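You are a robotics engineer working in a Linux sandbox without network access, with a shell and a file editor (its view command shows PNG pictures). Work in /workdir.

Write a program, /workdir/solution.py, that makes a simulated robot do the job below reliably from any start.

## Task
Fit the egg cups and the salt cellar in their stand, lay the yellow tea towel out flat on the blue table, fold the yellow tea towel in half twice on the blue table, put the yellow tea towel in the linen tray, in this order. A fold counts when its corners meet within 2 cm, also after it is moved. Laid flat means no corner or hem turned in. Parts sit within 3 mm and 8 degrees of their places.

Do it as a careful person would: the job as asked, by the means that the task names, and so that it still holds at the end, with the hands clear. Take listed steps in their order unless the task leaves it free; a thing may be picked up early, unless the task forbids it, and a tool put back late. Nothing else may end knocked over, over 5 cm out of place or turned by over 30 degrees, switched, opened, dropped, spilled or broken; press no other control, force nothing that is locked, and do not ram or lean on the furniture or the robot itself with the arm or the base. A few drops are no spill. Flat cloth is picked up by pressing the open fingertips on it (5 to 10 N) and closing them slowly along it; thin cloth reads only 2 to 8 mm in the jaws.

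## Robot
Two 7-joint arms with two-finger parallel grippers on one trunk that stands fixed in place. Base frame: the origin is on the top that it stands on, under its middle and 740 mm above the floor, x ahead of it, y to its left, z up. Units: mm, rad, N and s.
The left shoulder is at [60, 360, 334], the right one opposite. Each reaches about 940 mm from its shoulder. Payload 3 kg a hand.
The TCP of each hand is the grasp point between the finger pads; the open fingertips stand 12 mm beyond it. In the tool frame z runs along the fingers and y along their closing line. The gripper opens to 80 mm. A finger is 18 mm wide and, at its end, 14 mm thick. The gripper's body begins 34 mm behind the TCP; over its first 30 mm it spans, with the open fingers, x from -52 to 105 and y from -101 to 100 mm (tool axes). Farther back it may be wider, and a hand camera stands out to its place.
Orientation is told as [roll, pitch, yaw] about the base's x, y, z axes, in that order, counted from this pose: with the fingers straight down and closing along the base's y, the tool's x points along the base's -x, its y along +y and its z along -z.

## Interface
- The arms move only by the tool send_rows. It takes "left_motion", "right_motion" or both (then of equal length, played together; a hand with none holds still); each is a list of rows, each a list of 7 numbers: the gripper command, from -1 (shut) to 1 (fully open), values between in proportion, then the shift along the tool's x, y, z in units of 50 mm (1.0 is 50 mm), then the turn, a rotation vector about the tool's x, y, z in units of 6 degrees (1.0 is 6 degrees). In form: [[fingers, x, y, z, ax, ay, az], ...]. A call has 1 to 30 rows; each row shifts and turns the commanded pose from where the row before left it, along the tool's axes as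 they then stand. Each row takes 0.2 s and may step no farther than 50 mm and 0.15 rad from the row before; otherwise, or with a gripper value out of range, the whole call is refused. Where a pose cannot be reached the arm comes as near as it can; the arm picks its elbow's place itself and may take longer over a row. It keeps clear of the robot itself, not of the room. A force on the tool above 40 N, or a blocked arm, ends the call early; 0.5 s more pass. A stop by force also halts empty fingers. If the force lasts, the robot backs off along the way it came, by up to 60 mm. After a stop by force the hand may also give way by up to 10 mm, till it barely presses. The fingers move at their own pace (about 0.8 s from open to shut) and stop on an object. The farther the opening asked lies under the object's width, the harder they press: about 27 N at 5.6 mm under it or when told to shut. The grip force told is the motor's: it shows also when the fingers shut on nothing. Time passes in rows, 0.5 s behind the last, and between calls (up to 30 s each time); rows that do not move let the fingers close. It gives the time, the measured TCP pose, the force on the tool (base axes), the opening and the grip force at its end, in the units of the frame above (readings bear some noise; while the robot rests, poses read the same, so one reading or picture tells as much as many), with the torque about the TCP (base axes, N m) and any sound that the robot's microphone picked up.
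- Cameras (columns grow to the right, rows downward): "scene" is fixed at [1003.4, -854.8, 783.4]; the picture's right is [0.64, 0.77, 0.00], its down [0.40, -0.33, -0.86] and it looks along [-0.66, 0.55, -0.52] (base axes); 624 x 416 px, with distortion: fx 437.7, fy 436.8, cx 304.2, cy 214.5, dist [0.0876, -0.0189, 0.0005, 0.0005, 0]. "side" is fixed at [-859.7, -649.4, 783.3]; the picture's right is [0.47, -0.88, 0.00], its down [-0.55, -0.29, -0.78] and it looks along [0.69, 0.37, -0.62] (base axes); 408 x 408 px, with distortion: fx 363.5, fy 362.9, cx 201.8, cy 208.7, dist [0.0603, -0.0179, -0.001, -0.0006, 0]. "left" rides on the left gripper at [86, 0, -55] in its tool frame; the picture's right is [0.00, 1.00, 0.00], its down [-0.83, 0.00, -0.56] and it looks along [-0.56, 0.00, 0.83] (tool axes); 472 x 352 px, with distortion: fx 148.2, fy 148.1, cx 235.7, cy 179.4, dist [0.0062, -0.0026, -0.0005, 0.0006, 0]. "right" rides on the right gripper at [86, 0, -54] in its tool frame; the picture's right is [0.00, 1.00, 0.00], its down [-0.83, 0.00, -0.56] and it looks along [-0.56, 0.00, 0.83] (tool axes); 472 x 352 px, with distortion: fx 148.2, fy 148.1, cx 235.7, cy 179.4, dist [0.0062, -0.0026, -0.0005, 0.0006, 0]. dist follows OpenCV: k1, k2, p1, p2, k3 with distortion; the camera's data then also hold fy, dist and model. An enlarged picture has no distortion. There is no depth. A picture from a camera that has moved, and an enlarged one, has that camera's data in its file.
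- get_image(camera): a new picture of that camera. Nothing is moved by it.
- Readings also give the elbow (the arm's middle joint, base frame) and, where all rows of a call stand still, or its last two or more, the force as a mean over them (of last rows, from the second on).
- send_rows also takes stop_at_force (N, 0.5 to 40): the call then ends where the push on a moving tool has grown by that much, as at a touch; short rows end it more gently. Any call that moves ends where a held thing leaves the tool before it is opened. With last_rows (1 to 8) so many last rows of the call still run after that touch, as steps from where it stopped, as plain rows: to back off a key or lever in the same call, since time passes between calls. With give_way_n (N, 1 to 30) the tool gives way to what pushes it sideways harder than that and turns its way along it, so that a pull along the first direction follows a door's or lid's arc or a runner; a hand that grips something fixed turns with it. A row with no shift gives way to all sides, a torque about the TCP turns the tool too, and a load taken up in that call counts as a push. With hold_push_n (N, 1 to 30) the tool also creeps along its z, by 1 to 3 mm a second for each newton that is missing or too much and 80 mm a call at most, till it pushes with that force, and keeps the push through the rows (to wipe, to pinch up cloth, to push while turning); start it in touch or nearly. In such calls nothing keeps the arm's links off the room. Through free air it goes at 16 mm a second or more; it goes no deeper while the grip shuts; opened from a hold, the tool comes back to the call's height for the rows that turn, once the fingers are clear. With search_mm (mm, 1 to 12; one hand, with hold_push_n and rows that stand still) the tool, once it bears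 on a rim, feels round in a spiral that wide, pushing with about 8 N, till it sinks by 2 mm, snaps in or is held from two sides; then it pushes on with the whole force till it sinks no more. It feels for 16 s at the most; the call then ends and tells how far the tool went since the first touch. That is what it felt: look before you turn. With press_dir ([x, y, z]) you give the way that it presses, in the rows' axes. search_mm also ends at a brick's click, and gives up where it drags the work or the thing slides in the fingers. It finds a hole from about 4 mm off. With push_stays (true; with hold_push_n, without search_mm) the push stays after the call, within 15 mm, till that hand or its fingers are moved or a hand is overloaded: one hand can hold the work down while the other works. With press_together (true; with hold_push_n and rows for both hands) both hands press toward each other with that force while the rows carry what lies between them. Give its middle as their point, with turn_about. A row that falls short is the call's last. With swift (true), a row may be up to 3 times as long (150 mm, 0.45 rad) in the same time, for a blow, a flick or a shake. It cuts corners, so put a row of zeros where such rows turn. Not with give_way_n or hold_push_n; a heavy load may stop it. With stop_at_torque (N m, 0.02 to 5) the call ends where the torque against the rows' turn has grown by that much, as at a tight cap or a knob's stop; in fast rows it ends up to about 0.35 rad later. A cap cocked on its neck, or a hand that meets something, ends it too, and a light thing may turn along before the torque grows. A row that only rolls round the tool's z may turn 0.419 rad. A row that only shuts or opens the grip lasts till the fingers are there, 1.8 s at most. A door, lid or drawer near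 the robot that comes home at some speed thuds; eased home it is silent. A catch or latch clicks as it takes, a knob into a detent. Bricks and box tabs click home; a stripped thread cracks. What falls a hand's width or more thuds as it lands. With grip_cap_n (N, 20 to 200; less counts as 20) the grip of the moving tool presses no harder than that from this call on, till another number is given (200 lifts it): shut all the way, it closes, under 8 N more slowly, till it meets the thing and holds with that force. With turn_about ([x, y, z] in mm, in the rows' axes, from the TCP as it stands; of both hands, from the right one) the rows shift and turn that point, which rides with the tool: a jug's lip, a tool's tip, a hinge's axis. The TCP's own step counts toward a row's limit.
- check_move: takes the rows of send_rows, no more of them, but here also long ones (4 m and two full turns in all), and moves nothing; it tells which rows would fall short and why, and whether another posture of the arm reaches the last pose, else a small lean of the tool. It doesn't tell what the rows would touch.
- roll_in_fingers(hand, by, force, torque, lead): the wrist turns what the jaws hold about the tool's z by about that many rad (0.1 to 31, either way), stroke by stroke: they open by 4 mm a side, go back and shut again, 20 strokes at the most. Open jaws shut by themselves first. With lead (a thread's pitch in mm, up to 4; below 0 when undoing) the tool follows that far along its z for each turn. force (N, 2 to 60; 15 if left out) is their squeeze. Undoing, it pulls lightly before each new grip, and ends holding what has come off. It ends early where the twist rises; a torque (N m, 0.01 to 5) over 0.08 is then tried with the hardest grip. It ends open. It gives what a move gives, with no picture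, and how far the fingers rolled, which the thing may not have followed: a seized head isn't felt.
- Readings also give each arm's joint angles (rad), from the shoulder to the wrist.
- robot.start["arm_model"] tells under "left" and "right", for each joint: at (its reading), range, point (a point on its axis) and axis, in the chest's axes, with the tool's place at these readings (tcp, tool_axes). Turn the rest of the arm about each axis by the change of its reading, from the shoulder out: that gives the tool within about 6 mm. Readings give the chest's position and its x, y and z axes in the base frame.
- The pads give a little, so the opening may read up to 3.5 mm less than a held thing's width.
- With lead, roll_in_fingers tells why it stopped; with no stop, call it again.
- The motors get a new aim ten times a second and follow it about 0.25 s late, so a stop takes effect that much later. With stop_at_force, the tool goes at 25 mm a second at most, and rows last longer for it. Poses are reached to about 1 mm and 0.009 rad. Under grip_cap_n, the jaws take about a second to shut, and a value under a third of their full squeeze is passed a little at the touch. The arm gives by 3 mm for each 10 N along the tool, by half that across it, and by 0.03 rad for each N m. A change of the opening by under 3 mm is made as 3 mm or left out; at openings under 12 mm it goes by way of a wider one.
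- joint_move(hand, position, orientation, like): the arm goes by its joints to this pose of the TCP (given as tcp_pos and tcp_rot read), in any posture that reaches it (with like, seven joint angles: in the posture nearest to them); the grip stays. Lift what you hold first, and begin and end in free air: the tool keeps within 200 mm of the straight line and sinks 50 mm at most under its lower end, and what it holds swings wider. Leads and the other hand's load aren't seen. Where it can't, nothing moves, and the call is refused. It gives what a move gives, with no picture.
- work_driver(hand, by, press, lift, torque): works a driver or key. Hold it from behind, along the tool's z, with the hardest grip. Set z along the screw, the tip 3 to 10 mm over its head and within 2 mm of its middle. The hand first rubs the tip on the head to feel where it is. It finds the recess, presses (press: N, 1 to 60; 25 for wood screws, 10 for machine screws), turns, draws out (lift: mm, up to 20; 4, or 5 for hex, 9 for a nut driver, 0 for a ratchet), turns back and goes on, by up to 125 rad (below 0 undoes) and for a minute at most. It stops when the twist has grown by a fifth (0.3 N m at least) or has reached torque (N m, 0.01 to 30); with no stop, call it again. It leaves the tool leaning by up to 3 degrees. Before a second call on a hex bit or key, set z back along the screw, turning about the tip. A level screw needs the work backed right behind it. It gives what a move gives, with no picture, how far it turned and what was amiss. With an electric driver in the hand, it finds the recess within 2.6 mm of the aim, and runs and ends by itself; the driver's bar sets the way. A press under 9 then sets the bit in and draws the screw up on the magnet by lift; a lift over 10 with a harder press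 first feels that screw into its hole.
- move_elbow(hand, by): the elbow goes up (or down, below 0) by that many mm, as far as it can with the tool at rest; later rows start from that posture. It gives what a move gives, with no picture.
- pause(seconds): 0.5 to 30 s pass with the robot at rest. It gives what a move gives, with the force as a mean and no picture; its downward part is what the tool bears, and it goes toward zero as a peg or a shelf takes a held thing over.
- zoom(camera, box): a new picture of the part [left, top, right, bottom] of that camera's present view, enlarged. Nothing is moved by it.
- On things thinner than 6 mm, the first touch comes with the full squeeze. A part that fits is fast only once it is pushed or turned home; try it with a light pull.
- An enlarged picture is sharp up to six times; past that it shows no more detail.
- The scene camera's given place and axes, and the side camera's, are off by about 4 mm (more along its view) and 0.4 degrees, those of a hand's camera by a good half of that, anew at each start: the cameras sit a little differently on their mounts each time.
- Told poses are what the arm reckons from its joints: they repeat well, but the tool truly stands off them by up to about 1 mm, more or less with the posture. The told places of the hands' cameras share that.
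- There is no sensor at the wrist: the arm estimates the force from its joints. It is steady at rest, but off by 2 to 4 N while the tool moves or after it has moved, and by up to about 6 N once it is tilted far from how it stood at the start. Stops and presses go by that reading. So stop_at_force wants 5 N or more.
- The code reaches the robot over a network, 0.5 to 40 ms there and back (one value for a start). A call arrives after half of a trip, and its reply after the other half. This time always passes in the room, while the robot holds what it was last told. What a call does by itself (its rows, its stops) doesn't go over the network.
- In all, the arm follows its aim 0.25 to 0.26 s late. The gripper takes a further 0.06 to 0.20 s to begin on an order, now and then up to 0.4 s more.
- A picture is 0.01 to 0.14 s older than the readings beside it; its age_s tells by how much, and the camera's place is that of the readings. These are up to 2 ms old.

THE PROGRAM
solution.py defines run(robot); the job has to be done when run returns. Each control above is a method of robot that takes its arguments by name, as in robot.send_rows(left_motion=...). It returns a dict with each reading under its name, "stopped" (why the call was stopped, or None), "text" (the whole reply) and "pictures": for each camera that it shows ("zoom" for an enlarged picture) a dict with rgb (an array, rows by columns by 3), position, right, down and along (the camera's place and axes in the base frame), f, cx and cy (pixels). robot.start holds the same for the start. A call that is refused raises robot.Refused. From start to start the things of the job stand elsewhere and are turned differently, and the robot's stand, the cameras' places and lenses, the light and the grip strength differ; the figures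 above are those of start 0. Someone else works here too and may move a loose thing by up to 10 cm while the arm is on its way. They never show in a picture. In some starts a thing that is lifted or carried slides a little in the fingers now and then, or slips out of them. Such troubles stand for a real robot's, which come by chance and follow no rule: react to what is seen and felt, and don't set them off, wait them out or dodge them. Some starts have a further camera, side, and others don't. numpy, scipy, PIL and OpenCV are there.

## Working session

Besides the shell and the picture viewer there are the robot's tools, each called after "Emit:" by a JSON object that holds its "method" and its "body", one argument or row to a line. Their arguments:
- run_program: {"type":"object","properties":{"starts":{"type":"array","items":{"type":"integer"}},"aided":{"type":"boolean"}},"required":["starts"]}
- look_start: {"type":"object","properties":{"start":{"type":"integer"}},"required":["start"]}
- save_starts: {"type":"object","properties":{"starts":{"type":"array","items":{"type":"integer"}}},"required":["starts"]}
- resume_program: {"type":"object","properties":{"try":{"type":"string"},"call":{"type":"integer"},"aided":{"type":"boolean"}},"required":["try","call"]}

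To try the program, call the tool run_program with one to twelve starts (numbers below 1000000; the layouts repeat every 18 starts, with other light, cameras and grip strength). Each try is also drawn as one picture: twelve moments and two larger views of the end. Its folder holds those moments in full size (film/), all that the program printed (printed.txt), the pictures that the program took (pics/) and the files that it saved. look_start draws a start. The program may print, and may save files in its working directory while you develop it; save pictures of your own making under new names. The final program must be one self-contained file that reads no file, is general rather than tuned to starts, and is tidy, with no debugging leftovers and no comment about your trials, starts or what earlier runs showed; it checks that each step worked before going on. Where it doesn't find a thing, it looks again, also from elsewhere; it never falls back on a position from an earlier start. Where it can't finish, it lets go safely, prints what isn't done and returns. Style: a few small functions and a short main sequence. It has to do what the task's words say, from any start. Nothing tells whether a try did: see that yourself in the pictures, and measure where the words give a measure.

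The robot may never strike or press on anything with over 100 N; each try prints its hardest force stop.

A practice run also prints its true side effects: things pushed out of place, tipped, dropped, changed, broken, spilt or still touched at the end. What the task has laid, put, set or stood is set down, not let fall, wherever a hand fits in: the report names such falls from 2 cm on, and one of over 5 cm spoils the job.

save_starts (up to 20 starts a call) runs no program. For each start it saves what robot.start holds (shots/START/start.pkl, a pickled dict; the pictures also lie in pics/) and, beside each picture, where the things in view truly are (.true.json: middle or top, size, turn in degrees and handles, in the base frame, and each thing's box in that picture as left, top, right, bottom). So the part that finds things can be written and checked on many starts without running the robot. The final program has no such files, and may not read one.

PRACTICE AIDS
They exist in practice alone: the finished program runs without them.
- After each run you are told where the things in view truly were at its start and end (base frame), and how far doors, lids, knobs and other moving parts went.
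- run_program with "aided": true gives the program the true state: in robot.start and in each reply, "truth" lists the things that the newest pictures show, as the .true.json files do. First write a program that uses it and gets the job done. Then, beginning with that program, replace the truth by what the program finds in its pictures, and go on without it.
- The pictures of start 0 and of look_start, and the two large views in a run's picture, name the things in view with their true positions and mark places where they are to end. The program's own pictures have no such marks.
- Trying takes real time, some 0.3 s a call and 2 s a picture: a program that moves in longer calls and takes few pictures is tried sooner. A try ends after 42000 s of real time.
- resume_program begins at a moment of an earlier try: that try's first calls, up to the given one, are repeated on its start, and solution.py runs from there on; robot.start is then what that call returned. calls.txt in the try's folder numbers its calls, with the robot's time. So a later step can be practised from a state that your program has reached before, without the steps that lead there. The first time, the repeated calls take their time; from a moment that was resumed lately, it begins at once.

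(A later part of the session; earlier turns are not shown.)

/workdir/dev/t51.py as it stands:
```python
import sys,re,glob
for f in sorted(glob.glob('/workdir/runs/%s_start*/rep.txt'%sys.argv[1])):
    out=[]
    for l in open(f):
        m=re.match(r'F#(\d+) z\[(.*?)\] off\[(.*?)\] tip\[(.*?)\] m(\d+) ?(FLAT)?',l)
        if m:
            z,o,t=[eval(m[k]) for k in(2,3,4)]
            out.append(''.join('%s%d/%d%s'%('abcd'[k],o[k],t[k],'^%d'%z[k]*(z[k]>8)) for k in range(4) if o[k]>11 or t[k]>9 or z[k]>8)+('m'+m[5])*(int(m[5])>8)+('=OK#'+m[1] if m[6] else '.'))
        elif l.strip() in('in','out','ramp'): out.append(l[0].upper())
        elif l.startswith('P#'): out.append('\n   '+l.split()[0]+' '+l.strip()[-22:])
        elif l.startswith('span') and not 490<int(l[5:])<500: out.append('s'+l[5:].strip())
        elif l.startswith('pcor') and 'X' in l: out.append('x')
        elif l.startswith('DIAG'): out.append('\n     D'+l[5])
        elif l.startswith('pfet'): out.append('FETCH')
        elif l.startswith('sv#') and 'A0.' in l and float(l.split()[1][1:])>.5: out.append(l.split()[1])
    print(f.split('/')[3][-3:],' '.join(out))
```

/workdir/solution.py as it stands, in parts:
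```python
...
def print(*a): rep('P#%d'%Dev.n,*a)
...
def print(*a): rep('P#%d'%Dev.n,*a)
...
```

```bash
cd /workdir; ls -la solution.py; wc -l solution.py; python3 -c "import solution; print('loads')"; grep -n "CAP" solution.py | head
```

```text
-rw-r--r-- 1 agent agent 117011 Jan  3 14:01 solution.py
2330 solution.py
loads
2313:    if Dev.n>=CAP: rep('CAP'); raise KeyError('cap')
2315:Rig.call=capped; CAP=800
```

Emit:
{"method": "run_program", "body": {
  "aided": true,
  "starts": [204,205,212,215,216,218,220,226,227,229,231,235]
}}

```text
start 204: the program ran to its end; ended at 718 s after 469 calls; force stops 5, the hardest at 58 N; side effects: none; picture: runs/088_start204/film.png
truly, at the start (base frame, mm): egg cup stand middle [473.0, -443.0, 8.0], turned -95.0 degrees; banded egg cup middle [390.0, -297.0, 26.0], turned 51.0 degrees; banded egg cup middle [322.0, -505.0, 26.0], turned -175.0 degrees; banded egg cup middle [446.0, -578.0, 26.0], turned 89.0 degrees; banded egg cup middle [167.0, -597.0, 26.0], turned -41.0 degrees; blue salt cellar middle [492.0, -142.0, 35.0], turned -86.0 degrees; yellow tea towel middle [169.0, -1029.0, 22.0], its own corners [[261.0, -906.0, 1.0], [230.0, -1006.0, 1.0], [123.0, -1018.0, 36.0], [277.0, -1143.0, 8.0]], 22% lying open; blue table top [210.0, -100.0, 0.0], turned -90.0 degrees; linen tray inside top [351.0, 340.0, 5.0], turned -83.0 degrees
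truly, at the end (base frame, mm): egg cup stand middle [473.0, -443.0, 8.0], turned -95.0 degrees; banded egg cup middle [517.0, -407.0, 34.0], turned 52.0 degrees; banded egg cup middle [431.0, -481.0, 34.0], turned 20.0 degrees; banded egg cup middle [438.0, -400.0, 34.0], turned 104.0 degrees; banded egg cup middle [510.0, -486.0, 34.0], turned -150.0 degrees; blue salt cellar middle [472.0, -444.0, 43.0], turned -101.0 degrees; yellow tea towel middle [331.0, 353.0, 8.0], its own corners [[221.0, 261.0, 19.0], [214.0, 261.0, 12.0], [212.0, 261.0, 14.0], [219.0, 258.0, 13.0]], 26% lying open; blue table top [210.0, -100.0, 0.0], turned -90.0 degrees; linen tray inside top [341.0, 346.0, 5.0], turned -83.0 degrees; linen tray middle [341.0, 346.0, 15.0], turned 97.0 degrees

start 205: the program ran to its end; ended at 659 s after 387 calls; force stops 2, the hardest at 50 N; side effects: none; picture: runs/088_start205/film.png
truly, at the start (base frame, mm): egg cup stand middle [238.0, -251.0, 8.0], turned -89.0 degrees; banded egg cup middle [-16.0, -155.0, 26.0], turned 48.0 degrees; banded egg cup middle [132.0, -134.0, 26.0], turned 50.0 degrees; banded egg cup middle [337.0, -92.0, 26.0], turned -60.0 degrees; banded egg cup middle [78.0, -209.0, 26.0], turned -65.0 degrees; blue salt cellar middle [414.0, -118.0, 35.0], turned 86.0 degrees; yellow tea towel middle [-417.0, -422.0, 23.0], its own corners [[-261.0, -449.0, 1.0], [-377.0, -443.0, 1.0], [-454.0, -329.0, 24.0], [-500.0, -543.0, 1.0]], 25% lying open; blue table top [290.0, 134.0, 0.0], turned -135.0 degrees; linen tray inside top [625.0, 361.0, 5.0], turned -117.0 degrees
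truly, at the end (base frame, mm): egg cup stand middle [246.0, -248.0, 8.0], turned -89.0 degrees; banded egg cup middle [286.0, -208.0, 34.0], turned 2.0 degrees; banded egg cup middle [207.0, -287.0, 34.0], turned 97.0 degrees; banded egg cup middle [285.0, -287.0, 34.0], turned -45.0 degrees; banded egg cup middle [204.0, -207.0, 34.0], turned -20.0 degrees; blue salt cellar middle [246.0, -248.0, 43.0], turned 116.0 degrees; yellow tea towel middle [608.0, 378.0, 8.0], its own corners [[450.0, 380.0, 6.0], [474.0, 370.0, 25.0], [468.0, 367.0, 10.0], [453.0, 375.0, 8.0]], 27% lying open; blue table top [290.0, 134.0, 0.0], turned -135.0 degrees; linen tray inside top [613.0, 372.0, 5.0], turned -117.0 degrees; linen tray middle [613.0, 372.0, 15.0], turned 63.0 degrees

start 212: the program ran to its end; ended at 957 s after 576 calls; force stops 2, the hardest at 59 N; side effects: none; picture: runs/088_start212/film.png
truly, at the start (base frame, mm): egg cup stand middle [163.0, -253.0, 8.0], turned -125.0 degrees; banded egg cup middle [288.0, -32.0, 26.0], turned -55.0 degrees; banded egg cup middle [89.0, -93.0, 26.0], turned -158.0 degrees; banded egg cup middle [394.0, -46.0, 26.0], turned 6.0 degrees; banded egg cup middle [182.0, -29.0, 26.0], turned 96.0 degrees; blue salt cellar middle [267.0, -172.0, 35.0], turned -117.0 degrees; yellow tea towel middle [-315.0, -339.0, 22.0], its own corners [[-151.0, -333.0, 1.0], [-260.0, -350.0, 1.0], [-354.0, -285.0, 61.0], [-396.0, -459.0, 1.0]], 27% lying open; blue table top [290.0, 205.0, 0.0], turned -135.0 degrees; linen tray inside top [599.0, 414.0, 5.0], turned -135.0 degrees
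truly, at the end (base frame, mm): egg cup stand middle [175.0, -212.0, 8.0], turned -135.0 degrees; banded egg cup middle [232.0, -212.0, 34.0], turned -114.0 degrees; banded egg cup middle [175.0, -269.0, 34.0], turned -98.0 degrees; banded egg cup middle [175.0, -156.0, 34.0], turned -9.0 degrees; banded egg cup middle [119.0, -212.0, 34.0], turned -114.0 degrees; blue salt cellar middle [175.0, -212.0, 43.0], turned -13.0 degrees; yellow tea towel middle [600.0, 423.0, 8.0], its own corners [[451.0, 470.0, 6.0], [471.0, 455.0, 22.0], [460.0, 457.0, 11.0], [454.0, 467.0, 16.0]], 27% lying open; blue table top [290.0, 205.0, 0.0], turned -135.0 degrees; linen tray inside top [602.0, 419.0, 5.0], turned -136.0 degrees; linen tray middle [602.0, 419.0, 15.0], turned 44.0 degrees

start 215: the program ran to its end; ended at 1256 s after 834 calls; force stops 22, the hardest at 102 N; side effects: none; picture: runs/088_start215/film.png
truly, at the start (base frame, mm): egg cup stand middle [476.0, -464.0, 8.0], turned -90.0 degrees; banded egg cup middle [506.0, -339.0, 26.0], turned -14.0 degrees; banded egg cup middle [367.0, -621.0, 26.0], turned 52.0 degrees; banded egg cup middle [314.0, -390.0, 26.0], turned -150.0 degrees; banded egg cup middle [307.0, -513.0, 26.0], turned 140.0 degrees; blue salt cellar middle [437.0, -288.0, 35.0], turned 122.0 degrees; yellow tea towel middle [177.0, -988.0, 21.0], its own corners [[272.0, -851.0, 1.0], [219.0, -975.0, 1.0], [109.0, -975.0, 14.0], [237.0, -988.0, 6.0]], 19% lying open; blue table top [210.0, -100.0, 0.0], turned -90.0 degrees; linen tray inside top [372.0, 280.0, 5.0], turned -65.0 degrees
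truly, at the end (base frame, mm): egg cup stand middle [476.0, -464.0, 8.0], turned -91.0 degrees; banded egg cup middle [437.0, -425.0, 34.0], turned -28.0 degrees; banded egg cup middle [515.0, -504.0, 34.0], turned -127.0 degrees; banded egg cup middle [517.0, -424.0, 34.0], turned -75.0 degrees; banded egg cup middle [435.0, -502.0, 34.0], turned -40.0 degrees; blue salt cellar middle [476.0, -463.0, 43.0], turned 92.0 degrees; yellow tea towel middle [489.0, -3.0, 3.0], its own corners [[593.0, 104.0, 10.0], [592.0, 109.0, 2.0], [586.0, 110.0, 1.0], [586.0, 98.0, 10.0]], 26% lying open; blue table top [210.0, -100.0, 0.0], turned -90.0 degrees; linen tray inside top [395.0, 406.0, 5.0], turned -90.0 degrees; linen tray middle [395.0, 406.0, 15.0], turned 90.0 degrees

start 216: the program ran to its end; ended at 1424 s after 715 calls; force stops 4, the hardest at 56 N; side effects: washed cup on the floor; washed cup broken; picture: runs/088_start216/film.png
truly, at the start (base frame, mm): egg cup stand middle [225.0, -326.0, 8.0], turned -30.0 degrees; banded egg cup middle [159.0, -10.0, 26.0], turned -59.0 degrees; banded egg cup middle [192.0, -157.0, 26.0], turned -21.0 degrees; banded egg cup middle [43.0, -106.0, 26.0], turned 57.0 degrees; banded egg cup middle [66.0, -198.0, 26.0], turned 20.0 degrees; blue salt cellar middle [386.0, -87.0, 35.0], turned 143.0 degrees; yellow tea towel middle [-385.0, -485.0, 20.0], its own corners [[-231.0, -452.0, 1.0], [-343.0, -502.0, 1.0], [-403.0, -473.0, 42.0], [-399.0, -640.0, 1.0]], 25% lying open; blue table top [290.0, 134.0, 0.0], turned -135.0 degrees; linen tray inside top [587.0, 361.0, 5.0], turned -141.0 degrees
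truly, at the end (base frame, mm): egg cup stand middle [265.0, -326.0, 8.0], turned -31.0 degrees; banded egg cup middle [417.0, -942.0, -721.0], turned -35.0 degrees; banded egg cup middle [194.0, -367.0, 26.0], turned -173.0 degrees; banded egg cup middle [252.0, -271.0, 34.0], turned -154.0 degrees; banded egg cup middle [7855.0, -14307.0, -60746.0], turned 31.0 degrees; blue salt cellar middle [212.0, -61.0, 14.0], turned 147.0 degrees; yellow tea towel middle [595.0, 372.0, 8.0], its own corners [[460.0, 422.0, 17.0], [453.0, 425.0, 7.0], [450.0, 426.0, 9.0], [456.0, 418.0, 11.0]], 26% lying open; blue table top [290.0, 134.0, 0.0], turned -135.0 degrees; linen tray inside top [596.0, 368.0, 5.0], turned -142.0 degrees; linen tray middle [596.0, 368.0, 15.0], turned 38.0 degrees

start 218: the program ran to its end; ended at 937 s after 601 calls; force stops 16, the hardest at 79 N; side effects: none; picture: runs/088_start218/film.png
truly, at the start (base frame, mm): egg cup stand middle [474.0, -502.0, 8.0], turned 95.0 degrees; banded egg cup middle [326.0, -532.0, 26.0], turned 41.0 degrees; banded egg cup middle [531.0, -319.0, 26.0], turned 13.0 degrees; banded egg cup middle [199.0, -373.0, 26.0], turned -37.0 degrees; banded egg cup middle [390.0, -382.0, 26.0], turned -21.0 degrees; blue salt cellar middle [168.0, -447.0, 35.0], turned 1.0 degrees; yellow tea towel middle [144.0, -906.0, 22.0], its own corners [[250.0, -788.0, 1.0], [199.0, -888.0, 1.0], [-10.0, -908.0, 1.0], [239.0, -1020.0, 1.0]], 25% lying open; blue table top [210.0, -100.0, 0.0], turned -90.0 degrees; linen tray inside top [361.0, 365.0, 5.0], turned -89.0 degrees; plastic plant pot middle [-85.0, -910.0, 60.0], turned -90.0 degrees; succulent middle [-85.0, -570.0, 53.0],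 turned 160.0 degrees
truly, at the end (base frame, mm): egg cup stand middle [474.0, -502.0, 8.0], turned 94.0 degrees; banded egg cup middle [438.0, -544.0, 34.0], turned 41.0 degrees; banded egg cup middle [510.0, -459.0, 34.0], turned -18.0 degrees; banded egg cup middle [517.0, -537.0, 34.0], turned 38.0 degrees; banded egg cup middle [432.0, -465.0, 34.0], turned -20.0 degrees; blue salt cellar middle [475.0, -501.0, 43.0], turned -29.0 degrees; yellow tea towel middle [366.0, 371.0, 8.0], its own corners [[248.0, 290.0, 14.0], [239.0, 289.0, 6.0], [237.0, 288.0, 8.0], [247.0, 287.0, 9.0]], 27% lying open; blue table top [210.0, -100.0, 0.0], turned -90.0 degrees; linen tray inside top [357.0, 374.0, 5.0], turned -89.0 degrees; linen tray middle [357.0, 374.0, 15.0], turned 91.0 degrees

start 220: the program ran to its end; ended at 673 s after 430 calls; force stops 3, the hardest at 58 N; side effects: none; picture: runs/088_start220/film.png
truly, at the start (base frame, mm): egg cup stand middle [448.0, -540.0, 8.0], turned 171.0 degrees; banded egg cup middle [360.0, -305.0, 26.0], turned 86.0 degrees; banded egg cup middle [415.0, -403.0, 26.0], turned -15.0 degrees; banded egg cup middle [208.0, -534.0, 26.0], turned -10.0 degrees; banded egg cup middle [297.0, -440.0, 26.0], turned 79.0 degrees; blue salt cellar middle [549.0, -406.0, 35.0], turned -147.0 degrees; yellow tea towel middle [132.0, -913.0, 24.0], its own corners [[234.0, -806.0, 1.0], [176.0, -894.0, 1.0], [94.0, -921.0, 41.0], [207.0, -1033.0, 1.0]], 21% lying open; blue table top [210.0, -100.0, 0.0], turned -90.0 degrees; linen tray inside top [362.0, 209.0, 5.0], turned -102.0 degrees
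truly, at the end (base frame, mm): egg cup stand middle [448.0, -540.0, 8.0], turned 171.0 degrees; banded egg cup middle [480.0, -586.0, 34.0], turned -109.0 degrees; banded egg cup middle [416.0, -495.0, 34.0], turned -15.0 degrees; banded egg cup middle [493.0, -506.0, 34.0], turned 141.0 degrees; banded egg cup middle [402.0, -573.0, 34.0], turned 170.0 degrees; blue salt cellar middle [448.0, -540.0, 43.0], turned 153.0 degrees; yellow tea towel middle [364.0, 210.0, 9.0], its own corners [[225.0, 168.0, 15.0], [220.0, 166.0, 6.0], [218.0, 165.0, 8.0], [224.0, 163.0, 10.0]], 26% lying open; blue table top [210.0, -100.0, 0.0], turned -90.0 degrees; linen tray inside top [355.0, 215.0, 5.0], turned -103.0 degrees; linen tray middle [355.0, 215.0, 15.0], turned 77.0 degrees

start 226: the program ran to its end; ended at 1126 s after 681 calls; force stops 2, the hardest at 55 N; side effects: none; picture: runs/088_start226/film.png
truly, at the start (base frame, mm): egg cup stand middle [160.0, -250.0, 8.0], turned 47.0 degrees; banded egg cup middle [-108.0, -133.0, 26.0], turned 114.0 degrees; banded egg cup middle [86.0, -160.0, 26.0], turned 95.0 degrees; banded egg cup middle [428.0, -80.0, 26.0], turned 52.0 degrees; banded egg cup middle [191.0, -75.0, 26.0], turned -9.0 degrees; blue salt cellar middle [294.0, -83.0, 35.0], turned 135.0 degrees; yellow tea towel middle [-357.0, -312.0, 21.0], its own corners [[-200.0, -310.0, 1.0], [-322.0, -307.0, 1.0], [-404.0, -232.0, 22.0], [-388.0, -346.0, 19.0]], 23% lying open; blue table top [290.0, 205.0, 0.0], turned -135.0 degrees; linen tray inside top [653.0, 393.0, 5.0], turned -137.0 degrees
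truly, at the end (base frame, mm): egg cup stand middle [196.0, -227.0, 8.0], turned 46.0 degrees; banded egg cup middle [252.0, -226.0, 34.0], turned 174.0 degrees; banded egg cup middle [140.0, -228.0, 34.0], turned 109.0 degrees; banded egg cup middle [194.0, -171.0, 34.0], turned 36.0 degrees; banded egg cup middle [198.0, -284.0, 34.0], turned -114.0 degrees; blue salt cellar middle [196.0, -227.0, 43.0], turned -180.0 degrees; yellow tea towel middle [652.0, 403.0, 8.0], its own corners [[513.0, 442.0, 12.0], [509.0, 438.0, 8.0], [505.0, 437.0, 10.0], [509.0, 434.0, 11.0]], 26% lying open; blue table top [290.0, 205.0, 0.0], turned -135.0 degrees; linen tray inside top [656.0, 400.0, 5.0], turned -137.0 degrees; linen tray middle [656.0, 400.0, 15.0], turned 43.0 degrees

start 227: the program ran to its end; ended at 942 s after 553 calls; force stops 2, the hardest at 57 N; side effects: none; picture: runs/088_start227/film.png
truly, at the start (base frame, mm): egg cup stand middle [462.0, -538.0, 8.0], turned -145.0 degrees; banded egg cup middle [256.0, -485.0, 26.0], turned -128.0 degrees; banded egg cup middle [444.0, -392.0, 26.0], turned 14.0 degrees; banded egg cup middle [203.0, -582.0, 26.0], turned -81.0 degrees; banded egg cup middle [348.0, -382.0, 26.0], turned -123.0 degrees; blue salt cellar middle [420.0, -237.0, 35.0], turned -22.0 degrees; yellow tea towel middle [122.0, -973.0, 22.0], its own corners [[242.0, -857.0, 1.0], [174.0, -943.0, 1.0], [38.0, -947.0, 32.0], [136.0, -1111.0, 3.0]], 25% lying open; blue table top [210.0, -100.0, 0.0], turned -90.0 degrees; linen tray inside top [342.0, 300.0, 5.0], turned -84.0 degrees; plastic plant pot middle [-85.0, -910.0, 60.0], turned -90.0 degrees; succulent middle [-85.0, -570.0, 53.0], turned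 160.0 degrees
truly, at the end (base frame, mm): egg cup stand middle [462.0, -537.0, 8.0], turned -145.0 degrees; banded egg cup middle [471.0, -481.0, 34.0], turned -9.0 degrees; banded egg cup middle [518.0, -546.0, 34.0], turned -153.0 degrees; banded egg cup middle [452.0, -592.0, 34.0], turned -30.0 degrees; banded egg cup middle [406.0, -527.0, 34.0], turned 89.0 degrees; blue salt cellar middle [463.0, -537.0, 43.0], turned -19.0 degrees; yellow tea towel middle [336.0, 315.0, 8.0], its own corners [[228.0, 222.0, 21.0], [217.0, 224.0, 6.0], [216.0, 218.0, 8.0], [228.0, 218.0, 11.0]], 26% lying open; blue table top [210.0, -100.0, 0.0], turned -90.0 degrees; linen tray inside top [331.0, 307.0, 5.0], turned -83.0 degrees; linen tray middle [331.0, 307.0, 15.0], turned 97.0 degrees

start 229: the program ran to its end; ended at 1229 s after 808 calls; force stops 16, the hardest at 68 N; side effects: none; picture: runs/088_start229/film.png
truly, at the start (base frame, mm): egg cup stand middle [510.0, -509.0, 8.0], turned -166.0 degrees; banded egg cup middle [175.0, -593.0, 26.0], turned 159.0 degrees; banded egg cup middle [462.0, -260.0, 26.0], turned 62.0 degrees; banded egg cup middle [235.0, -393.0, 26.0], turned 125.0 degrees; banded egg cup middle [363.0, -316.0, 26.0], turned 142.0 degrees; blue salt cellar middle [332.0, -459.0, 35.0], turned -106.0 degrees; yellow tea towel middle [178.0, -908.0, 21.0], its own corners [[311.0, -830.0, 1.0], [238.0, -905.0, 1.0], [114.0, -849.0, 3.0], [222.0, -1005.0, 12.0]], 21% lying open; blue table top [210.0, -100.0, 0.0], turned -90.0 degrees; linen tray inside top [366.0, 241.0, 5.0], turned -113.0 degrees; plastic plant pot middle [-85.0, -910.0, 60.0], turned -90.0 degrees; succulent middle [-85.0, -570.0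, 53.0], turned 160.0 degrees
truly, at the end (base frame, mm): egg cup stand middle [510.0, -509.0, 8.0], turned -167.0 degrees; banded egg cup middle [559.0, -539.0, 34.0], turned 69.0 degrees; banded egg cup middle [481.0, -558.0, 34.0], turned 16.0 degrees; banded egg cup middle [540.0, -462.0, 34.0], turned -115.0 degrees; banded egg cup middle [463.0, -480.0, 34.0], turned -22.0 degrees; blue salt cellar middle [510.0, -510.0, 43.0], turned 76.0 degrees; yellow tea towel middle [469.0, -1.0, -4.0], its own corners [[303.0, 264.0, 4.0], [620.0, 240.0, -53.0], [615.0, -256.0, -48.0], [297.0, -250.0, 17.0]], 87% lying open; blue table top [210.0, -100.0, 0.0], turned -90.0 degrees; linen tray inside top [381.0, 406.0, 5.0], turned -90.0 degrees; linen tray middle [381.0, 406.0, 15.0], turned 90.0 degrees

start 231: the program ran to its end; ended at 835 s after 507 calls; force stops 3, the hardest at 75 N; side effects: none; picture: runs/088_start231/film.png
truly, at the start (base frame, mm): egg cup stand middle [229.0, -333.0, 8.0], turned -137.0 degrees; banded egg cup middle [286.0, -151.0, 26.0], turned -118.0 degrees; banded egg cup middle [176.0, -215.0, 26.0], turned -69.0 degrees; banded egg cup middle [39.0, -206.0, 26.0], turned -26.0 degrees; banded egg cup middle [118.0, -86.0, 26.0], turned 120.0 degrees; blue salt cellar middle [236.0, -97.0, 35.0], turned -122.0 degrees; yellow tea towel middle [-356.0, -396.0, 19.0], its own corners [[-192.0, -381.0, 1.0], [-316.0, -413.0, 1.0], [-401.0, -326.0, 28.0], [-402.0, -518.0, 1.0]], 25% lying open; blue table top [290.0, 134.0, 0.0], turned -135.0 degrees; linen tray inside top [634.0, 391.0, 5.0], turned -118.0 degrees
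truly, at the end (base frame, mm): egg cup stand middle [270.0, -322.0, 8.0], turned -137.0 degrees; banded egg cup middle [268.0, -378.0, 34.0], turned -12.0 degrees; banded egg cup middle [214.0, -320.0, 34.0], turned -26.0 degrees; banded egg cup middle [327.0, -324.0, 34.0], turned 149.0 degrees; blue salt cellar middle [270.0, -322.0, 43.0], turned -92.0 degrees; yellow tea towel middle [626.0, 400.0, 8.0], its own corners [[480.0, 390.0, 11.0], [478.0, 385.0, 6.0], [475.0, 384.0, 8.0], [480.0, 386.0, 10.0]], 26% lying open; blue table top [290.0, 134.0, 0.0], turned -135.0 degrees; linen tray inside top [632.0, 403.0, 5.0], turned -118.0 degrees; linen tray middle [632.0, 403.0, 15.0], turned 62.0 degrees

start 235: the program ran to its end; ended at 1342 s after 742 calls; force stops 2, the hardest at 69 N; side effects: none; picture: runs/088_start235/film.png
truly, at the start (base frame, mm): egg cup stand middle [152.0, -247.0, 8.0], turned 134.0 degrees; banded egg cup middle [134.0, -64.0, 26.0], turned 173.0 degrees; banded egg cup middle [257.0, -70.0, 26.0], turned 146.0 degrees; banded egg cup middle [-112.0, -57.0, 26.0], turned 88.0 degrees; banded egg cup middle [199.0, -130.0, 26.0], turned -33.0 degrees; blue salt cellar middle [321.0, -13.0, 35.0], turned 46.0 degrees; yellow tea towel middle [-373.0, -388.0, 23.0], its own corners [[-220.0, -369.0, 1.0], [-332.0, -409.0, 1.0], [-423.0, -331.0, 35.0], [-418.0, -529.0, 1.0]], 22% lying open; blue table top [290.0, 205.0, 0.0], turned -135.0 degrees; linen tray inside top [610.0, 409.0, 5.0], turned -145.0 degrees
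truly, at the end (base frame, mm): egg cup stand middle [192.0, -230.0, 8.0], turned 141.0 degrees; banded egg cup middle [199.0, -286.0, 34.0], turned 84.0 degrees; banded egg cup middle [135.0, -239.0, 37.0], turned -100.0 degrees; banded egg cup middle [249.0, -225.0, 34.0], turned -168.0 degrees; banded egg cup middle [187.0, -174.0, 34.0], turned 52.0 degrees; blue salt cellar middle [193.0, -230.0, 43.0], turned 125.0 degrees; yellow tea towel middle [613.0, 406.0, 9.0], its own corners [[482.0, 461.0, 13.0], [475.0, 471.0, 6.0], [473.0, 469.0, 10.0], [479.0, 459.0, 12.0]], 26% lying open; blue table top [290.0, 205.0, 0.0], turned -135.0 degrees; linen tray inside top [612.0, 409.0, 5.0], turned -146.0 degrees; linen tray middle [612.0, 409.0, 15.0], turned 34.0 degrees
```

```bash
cd /workdir/dev; for s in 204 205 212 215 216 218 220 226 227 229 231 235; do echo "== $s"; grep -E '^(F2|DR|LD|FOLD1|intray|P#|CHECK|END|CAP)' ../runs/088_start$s/rep.txt | cut -c1-220; done; python3 t51.py 088
```

```text
== 204
FOLD1 [3,3]
F2 G23 x[0,2,6,-16] y[0,-2,-5,-3] z[7,9,9,14]
DR G13 x[0,2,6,2] y[0,-1,-3,-10] z[7,8,9,15] [[128,164],[161,-11]]
LD G10 x[0,5,1,3] y[0,4,-1,6] z[11,13,14,19]
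intray [176,256,177,260] m2 curl[2,3,6,2] [-143,-77] [120,108]
CHECK G10 x[0,5,1,3] y[0,4,-1,6] z[11,13,14,19]
intray [174,256,177,260] m3 curl[5,4,19,7] [-143,-86] [142,100]
CHECK G10 x[0,5,-2,7] y[0,-3,0,0] z[12,13,14,19]
END #467 0.26 top 21 [7,10,3,8] [7,3,10,8,10,6] t 717
== 205
FOLD1 [7,10]
F2 G23 x[0,0,1,-8] y[0,-7,-8,-12] z[1,5,7,19]
DR G22 x[0,1,1,-6] y[0,-5,-6,-11] z[1,5,7,19] [[133,215],[160,39]]
LD G33 x[0,2,3,-4] y[0,5,21,25] z[6,9,10,26]
intray [181,256,185,263] m4 curl[1,6,13,4] [-146,-92] [122,106]
CHECK G33 x[0,2,3,-4] y[0,5,21,25] z[6,9,10,26]
intray [182,257,176,264] m5 curl[9,6,30,21] [-137,-106] [148,100]
CHECK G32 x[0,6,22,24] y[0,-1,3,10] z[6,8,10,25]
END #386 0.27 top 25 [6,32,16,17] [6,16,32,17,23,27] t 658
== 212
P#134 Looking again, because the arm cannot bring the salt cellar to its place
FOLD1 [10,20]
F2 G22 x[0,5,1,-6] y[0,-9,-6,-14] z[1,9,9,17]
DR G22 x[0,2,6,-4] y[0,-5,-8,-15] z[1,8,9,17] [[133,168],[160,-9]]
LD G30 x[0,1,0,-5] y[0,16,4,25] z[6,12,16,22]
intray [181,259,187,265] m6 curl[1,4,12,5] [-143,-102] [127,96]
CHECK G30 x[0,1,0,-5] y[0,16,4,25] z[6,12,16,22]
intray [178,260,180,267] m6 curl[2,4,12,13] [-136,-107] [138,96]
CHECK G30 x[0,16,4,25] y[0,-3,0,3] z[6,11,16,22]
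END #568 0.27 top 24 [11,30,16,13] [11,16,30,13,17,22] t 956
== 215
P#53 Looking again, because the arm cannot bring an egg cup to its place
P#117 Looking again, because the part is not in the fingers
FOLD1 [4,7]
F2 G19 x[0,4,-2,5] y[0,-3,-16,-10] z[1,2,11,12]
CAP
CAP
== 216
P#54 Looking again, because an egg cup is no longer where it was
P#78 Looking again, because the part is not in the fingers
P#146 Looking again, because the part is not in the fingers
P#312 Looking again, because an egg cup is no longer where it was
P#366 Looking again, because stopped in row 4 (left hand): the force on the tool passed its limit at 55 N (the readings are from after the stop); the commanded pose is now the measured one
FOLD1 [3,3]
F2 G19 x[0,2,10,6] y[0,-1,-13,-16] z[4,5,7,14]
DR G21 x[0,1,10,12] y[0,0,-10,-15] z[3,5,5,12] [[131,164],[160,-8]]
LD G12 x[0,2,2,-1] y[0,-2,8,8] z[8,10,11,17]
intray [179,259,180,263] m4 curl[0,4,5,1] [-140,-86] [128,102]
CHECK G12 x[0,2,2,-1] y[0,-2,8,8] z[8,10,11,17]
intray [180,259,179,266] m5 curl[4,4,6,1] [-140,-96] [139,92]
CHECK G13 x[0,-3,7,7] y[0,-1,-3,3] z[7,9,11,17]
END #703 0.26 top 23 [8,13,4,10] [8,4,13,10,13,9] t 1423
== 218
P#64 Looking again, because the fingers met something on their way to an egg cup
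FOLD1 [2,15]
F2 G18 x[0,1,5,0] y[0,2,-10,-12] z[1,2,6,13]
DR G19 x[0,0,5,7] y[0,2,-8,-12] z[1,2,5,12] [[129,163],[158,-11]]
LD G13 x[0,1,2,-1] y[0,-1,9,10] z[6,8,9,14]
intray [179,258,181,261] m3 curl[1,6,6,2] [-131,-90] [140,97]
CHECK G13 x[0,1,2,-1] y[0,-1,9,10] z[6,8,9,14]
intray [179,257,178,260] m2 curl[2,6,5,1] [-119,-100] [148,88]
CHECK G13 x[0,-2,8,9] y[0,-1,-2,1] z[6,8,9,14]
END #601 0.27 top 24 [6,12,3,10] [6,3,12,10,13,9] t 936
== 220
FOLD1 [3,8]
F2 G12 x[0,2,5,-2] y[0,1,-9,-8] z[1,3,4,9]
DR G16 x[0,2,6,8] y[0,0,-7,-12] z[1,3,4,8] [[126,168],[158,-10]]
LD G10 x[0,2,2,-2] y[0,-2,4,4] z[6,8,10,15]
intray [177,254,172,257] m3 curl[2,15,2,7] [-136,-84] [132,97]
CHECK G10 x[0,2,2,-2] y[0,-2,4,4] z[6,8,10,15]
intray [178,253,170,255] m4 curl[7,13,2,1] [-119,-100] [148,92]
CHECK G10 x[0,-2,4,5] y[0,-1,-3,2] z[6,8,10,15]
END #421 0.26 top 34 [7,10,3,7] [7,3,10,7,10,6] t 673
== 226
FOLD1 [5,6]
F2 G16 x[0,5,7,13] y[0,4,-6,-7] z[1,2,7,8]
DR G15 x[0,4,13,11] y[0,5,-3,-6] z[1,2,7,9] [[125,164],[159,-8]]
LD G9 x[0,4,3,-4] y[0,-3,3,-1] z[7,9,10,12]
intray [179,256,178,258] m1 curl[4,2,2,2] [-138,-84] [124,100]
CHECK G9 x[0,4,3,-4] y[0,-3,3,-1] z[7,9,10,12]
intray [180,257,179,264] m5 curl[5,2,1,1] [-134,-98] [139,90]
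CHECK G10 x[0,-2,3,0] y[0,-4,-3,6] z[8,10,11,12]
END #670 0.26 top 21 [9,7,5,5] [9,5,7,5,10,5] t 1125
== 227
P#10 Looking again, because the part is not in the fingers
P#127 Looking again, because the part is not in the fingers
FOLD1 [7,13]
F2 G17 x[0,1,8,1] y[0,8,-3,-3] z[1,3,4,16]
DR G18 x[0,0,8,6] y[0,8,-2,-4] z[1,3,3,15] [[122,152],[163,-18]]
LD G19 x[0,6,8,6] y[0,-2,10,10] z[6,8,10,21]
intray [178,255,177,259] m2 curl[2,3,7,3] [-130,-77] [134,104]
CHECK G19 x[0,6,8,6] y[0,-2,10,10] z[6,8,10,21]
intray [177,254,176,259] m2 curl[8,3,6,2] [-130,-92] [136,98]
CHECK G19 x[0,-1,11,11] y[0,-6,-6,-2] z[6,8,11,21]
END #546 0.26 top 21 [11,19,6,12] [11,6,19,12,18,13] t 941
== 229
FOLD1 [12,14]
F2 G21 x[0,-4,4,0] y[0,12,5,-8] z[3,5,5,8]
DR G21 x[0,3,-5,2] y[0,6,11,-9] z[0,0,2,5] [[143,176],[165,-1]]
LD G23 x[0,6,-1,-16] y[0,13,3,7] z[7,9,9,11]
intray [177,255,179,256] m3 curl[5,15,9,23] [-136,-83] [126,104]
CHECK G23 x[0,6,-1,-16] y[0,13,3,7] z[7,9,9,11]
P#380 Beginning again with the towel, because the folds have not held
intray [178,255,179,255] m3 curl[3,15,8,24] [-136,-83] [126,104]
CAP
CAP
== 231
FOLD1 [2,7]
F2 G20 x[0,2,5,11] y[0,2,-11,-13] z[1,2,10,12]
DR G21 x[0,1,11,13] y[0,3,-10,-11] z[1,2,12,12] [[131,175],[162,0]]
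LD G9 x[0,2,-1,-6] y[0,-2,1,-1] z[6,8,10,11]
intray [179,258,176,259] m2 curl[3,1,3,3] [-138,-98] [127,88]
CHECK G9 x[0,2,-1,-6] y[0,-2,1,-1] z[6,8,10,11]
intray [178,259,175,264] m5 curl[3,0,5,3] [-136,-95] [145,84]
CHECK G8 x[0,-1,1,-2] y[0,-3,2,5] z[6,8,10,11]
END #506 0.26 top 21 [4,7,4,6] [4,4,7,6,8,5] t 834
== 235
P#74 Looking again, because an egg cup is no longer where it was
P#106 Looking again, because the part is not in the fingers
P#182 Looking again, because the part is not in the fingers
P#311 Looking again, because the arm cannot bring the salt cellar to its place
FOLD1 [5,8]
F2 G13 x[0,5,1,2] y[0,-9,-8,4] z[2,6,7,8]
DR G13 x[0,4,1,1] y[0,-8,-7,4] z[2,5,7,7] [[133,163],[162,-15]]
LD G14 x[0,3,4,1] y[0,0,11,12] z[6,9,11,13]
intray [180,255,182,261] m3 curl[3,14,7,3] [-131,-98] [136,94]
CHECK G14 x[0,3,4,1] y[0,0,11,12] z[6,9,11,13]
intray [178,256,179,261] m3 curl[1,15,9,2] [-125,-100] [144,92]
CHECK G14 x[0,0,11,12] y[0,-3,-6,-2] z[6,10,12,13]
END #711 0.26 top 26 [4,14,5,12] [4,5,14,12,12,14] t 1341
204 FETCH s566 s479 O b23/7c64/10d40/18m32. I c13/12^14d35/5m26. x s425 O a8/7^9b26/2c27/3d10/13. I a6/7^10. R a6/6^9=OK#340
205 FETCH s579 s428 O a14/9b61/13c33/4m34. I c5/6^13=OK#243
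212 
   P#134 lt cellar to its place FETCH s566 s450 O a13/11^12b63/12c19/3m23. I a6/5^10c16/11^12. R R a6/5^10c11/9^10. s462 O b15/2c29/2. I . R . s462 O b32/0c22/0. I c10/7^10=OK#426
215 
   P#53 n egg cup to its place 
   P#117  is not in the fingers FETCH s457 s573 s432 O a35/5b58/0c16/1d15/15^13m22. I a35/2b31/18^36d13/11^14m19. R R a35/4b26/6^32d6/5^13m17. s429 O a60/28d5/6^9m20. I a51/17b27/4c25/6m16. I a53/19b28/4c25/5m16. R R a54/19b27/3c25/5m17. 
     Dr s552 O a22/20b21/5c32/4d10/10^10. I b21/5c30/4d8/8^9. I b21/5c30/4d9/9^9. R R b21/5c31/4d8/8^9. s467 O a8/5^10b31/3c21/4d8/10^13. I a8/6^9b36/7d9/9^14. I a8/6^9b36/7d10/10^13. R R a8/6^9b36/6d8/10^11. s467 O b21/2c22/2. I . I =OK#713
216 
   P#54 no longer where it was 
   P#78  is not in the fingers 
   P#146  is not in the fingers 
   P#312 no longer where it was 
   P#366 s now the measured one FETCH s486 A0.59 s567 s477 O b15/1c19/2d10/10^9. I b13/2c19/2. I =OK#562
218 
   P#64 heir way to an egg cup FETCH s580 s466 O b48/2c19/4d7/4^13m21. I b43/5d2/1^9m9. I b3/1^10d2/3^10. s463 O b25/6c15/2d6/10^12. R R b24/5c15/2d6/9^11. s473 O a28/19b29/1c15/1d2/2^10. I a26/19b29/2c15/1d2/2^10. I a26/18b30/2c15/1d2/2^10. R a26/18b30/2c15/0d1/2^10. s455 O b30/6c16/2. I b9/4^14=OK#471
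220 FETCH s514 A0.56 s580 s488 O b14/1c20/1. I =OK#281
226 FETCH s580 s441 O b57/5c33/4m34. I c15/9^11. R b6/10c10/8^11. s463 O b27/2c25/2d11/10. I . R . s454 O b22/3c39/2. I c17/11^17. R c14/9^17. s461 O b29/2c26/0d10/11. I . R R . 
     Dr s580 O b16/4c19/2. I b13/15m9. R R =OK#529
227 
   P#10  is not in the fingers 
   P#127  is not in the fingers FETCH s551 s479 O b23/3c18/2. I =OK#405
229 FETCH s580 s465 O a19/13b52/10c23/6m33. I a17/12b52/10c23/6d5/10m34. I . 
   P#380 he folds have not held s467 A0.53 s534 A0.53 s580 O a36/22b14/3c17/5d7/6^10. I a45/27d6/5^9. s469 O a13/16^11b37/16c34/2d7/7^12. I a11/18^11b38/8c11/14d8/11^12. I a6/1^10b9/6^16d6/8^11. R R a5/3^10b7/6^15d2/4^10. s456 O b24/3c15/5. I b24/3c18/8m45. I c16/4. R R c16/4. s471 O b41/2c36/3d12/11^21. I
231 FETCH s487 A0.53 s580 s489 O b16/3c13/1d1/5^9. I b15/2. I . R . x x x =OK#379
235 
   P#74 no longer where it was 
   P#106  is not in the fingers 
   P#182  is not in the fingers 
   P#311 lt cellar to its place FETCH A0.59 s580 s466 O a9/4^12b15/6c28/7m26. I a5/4^11=OK#548 I a3/4^10=OK#568
```

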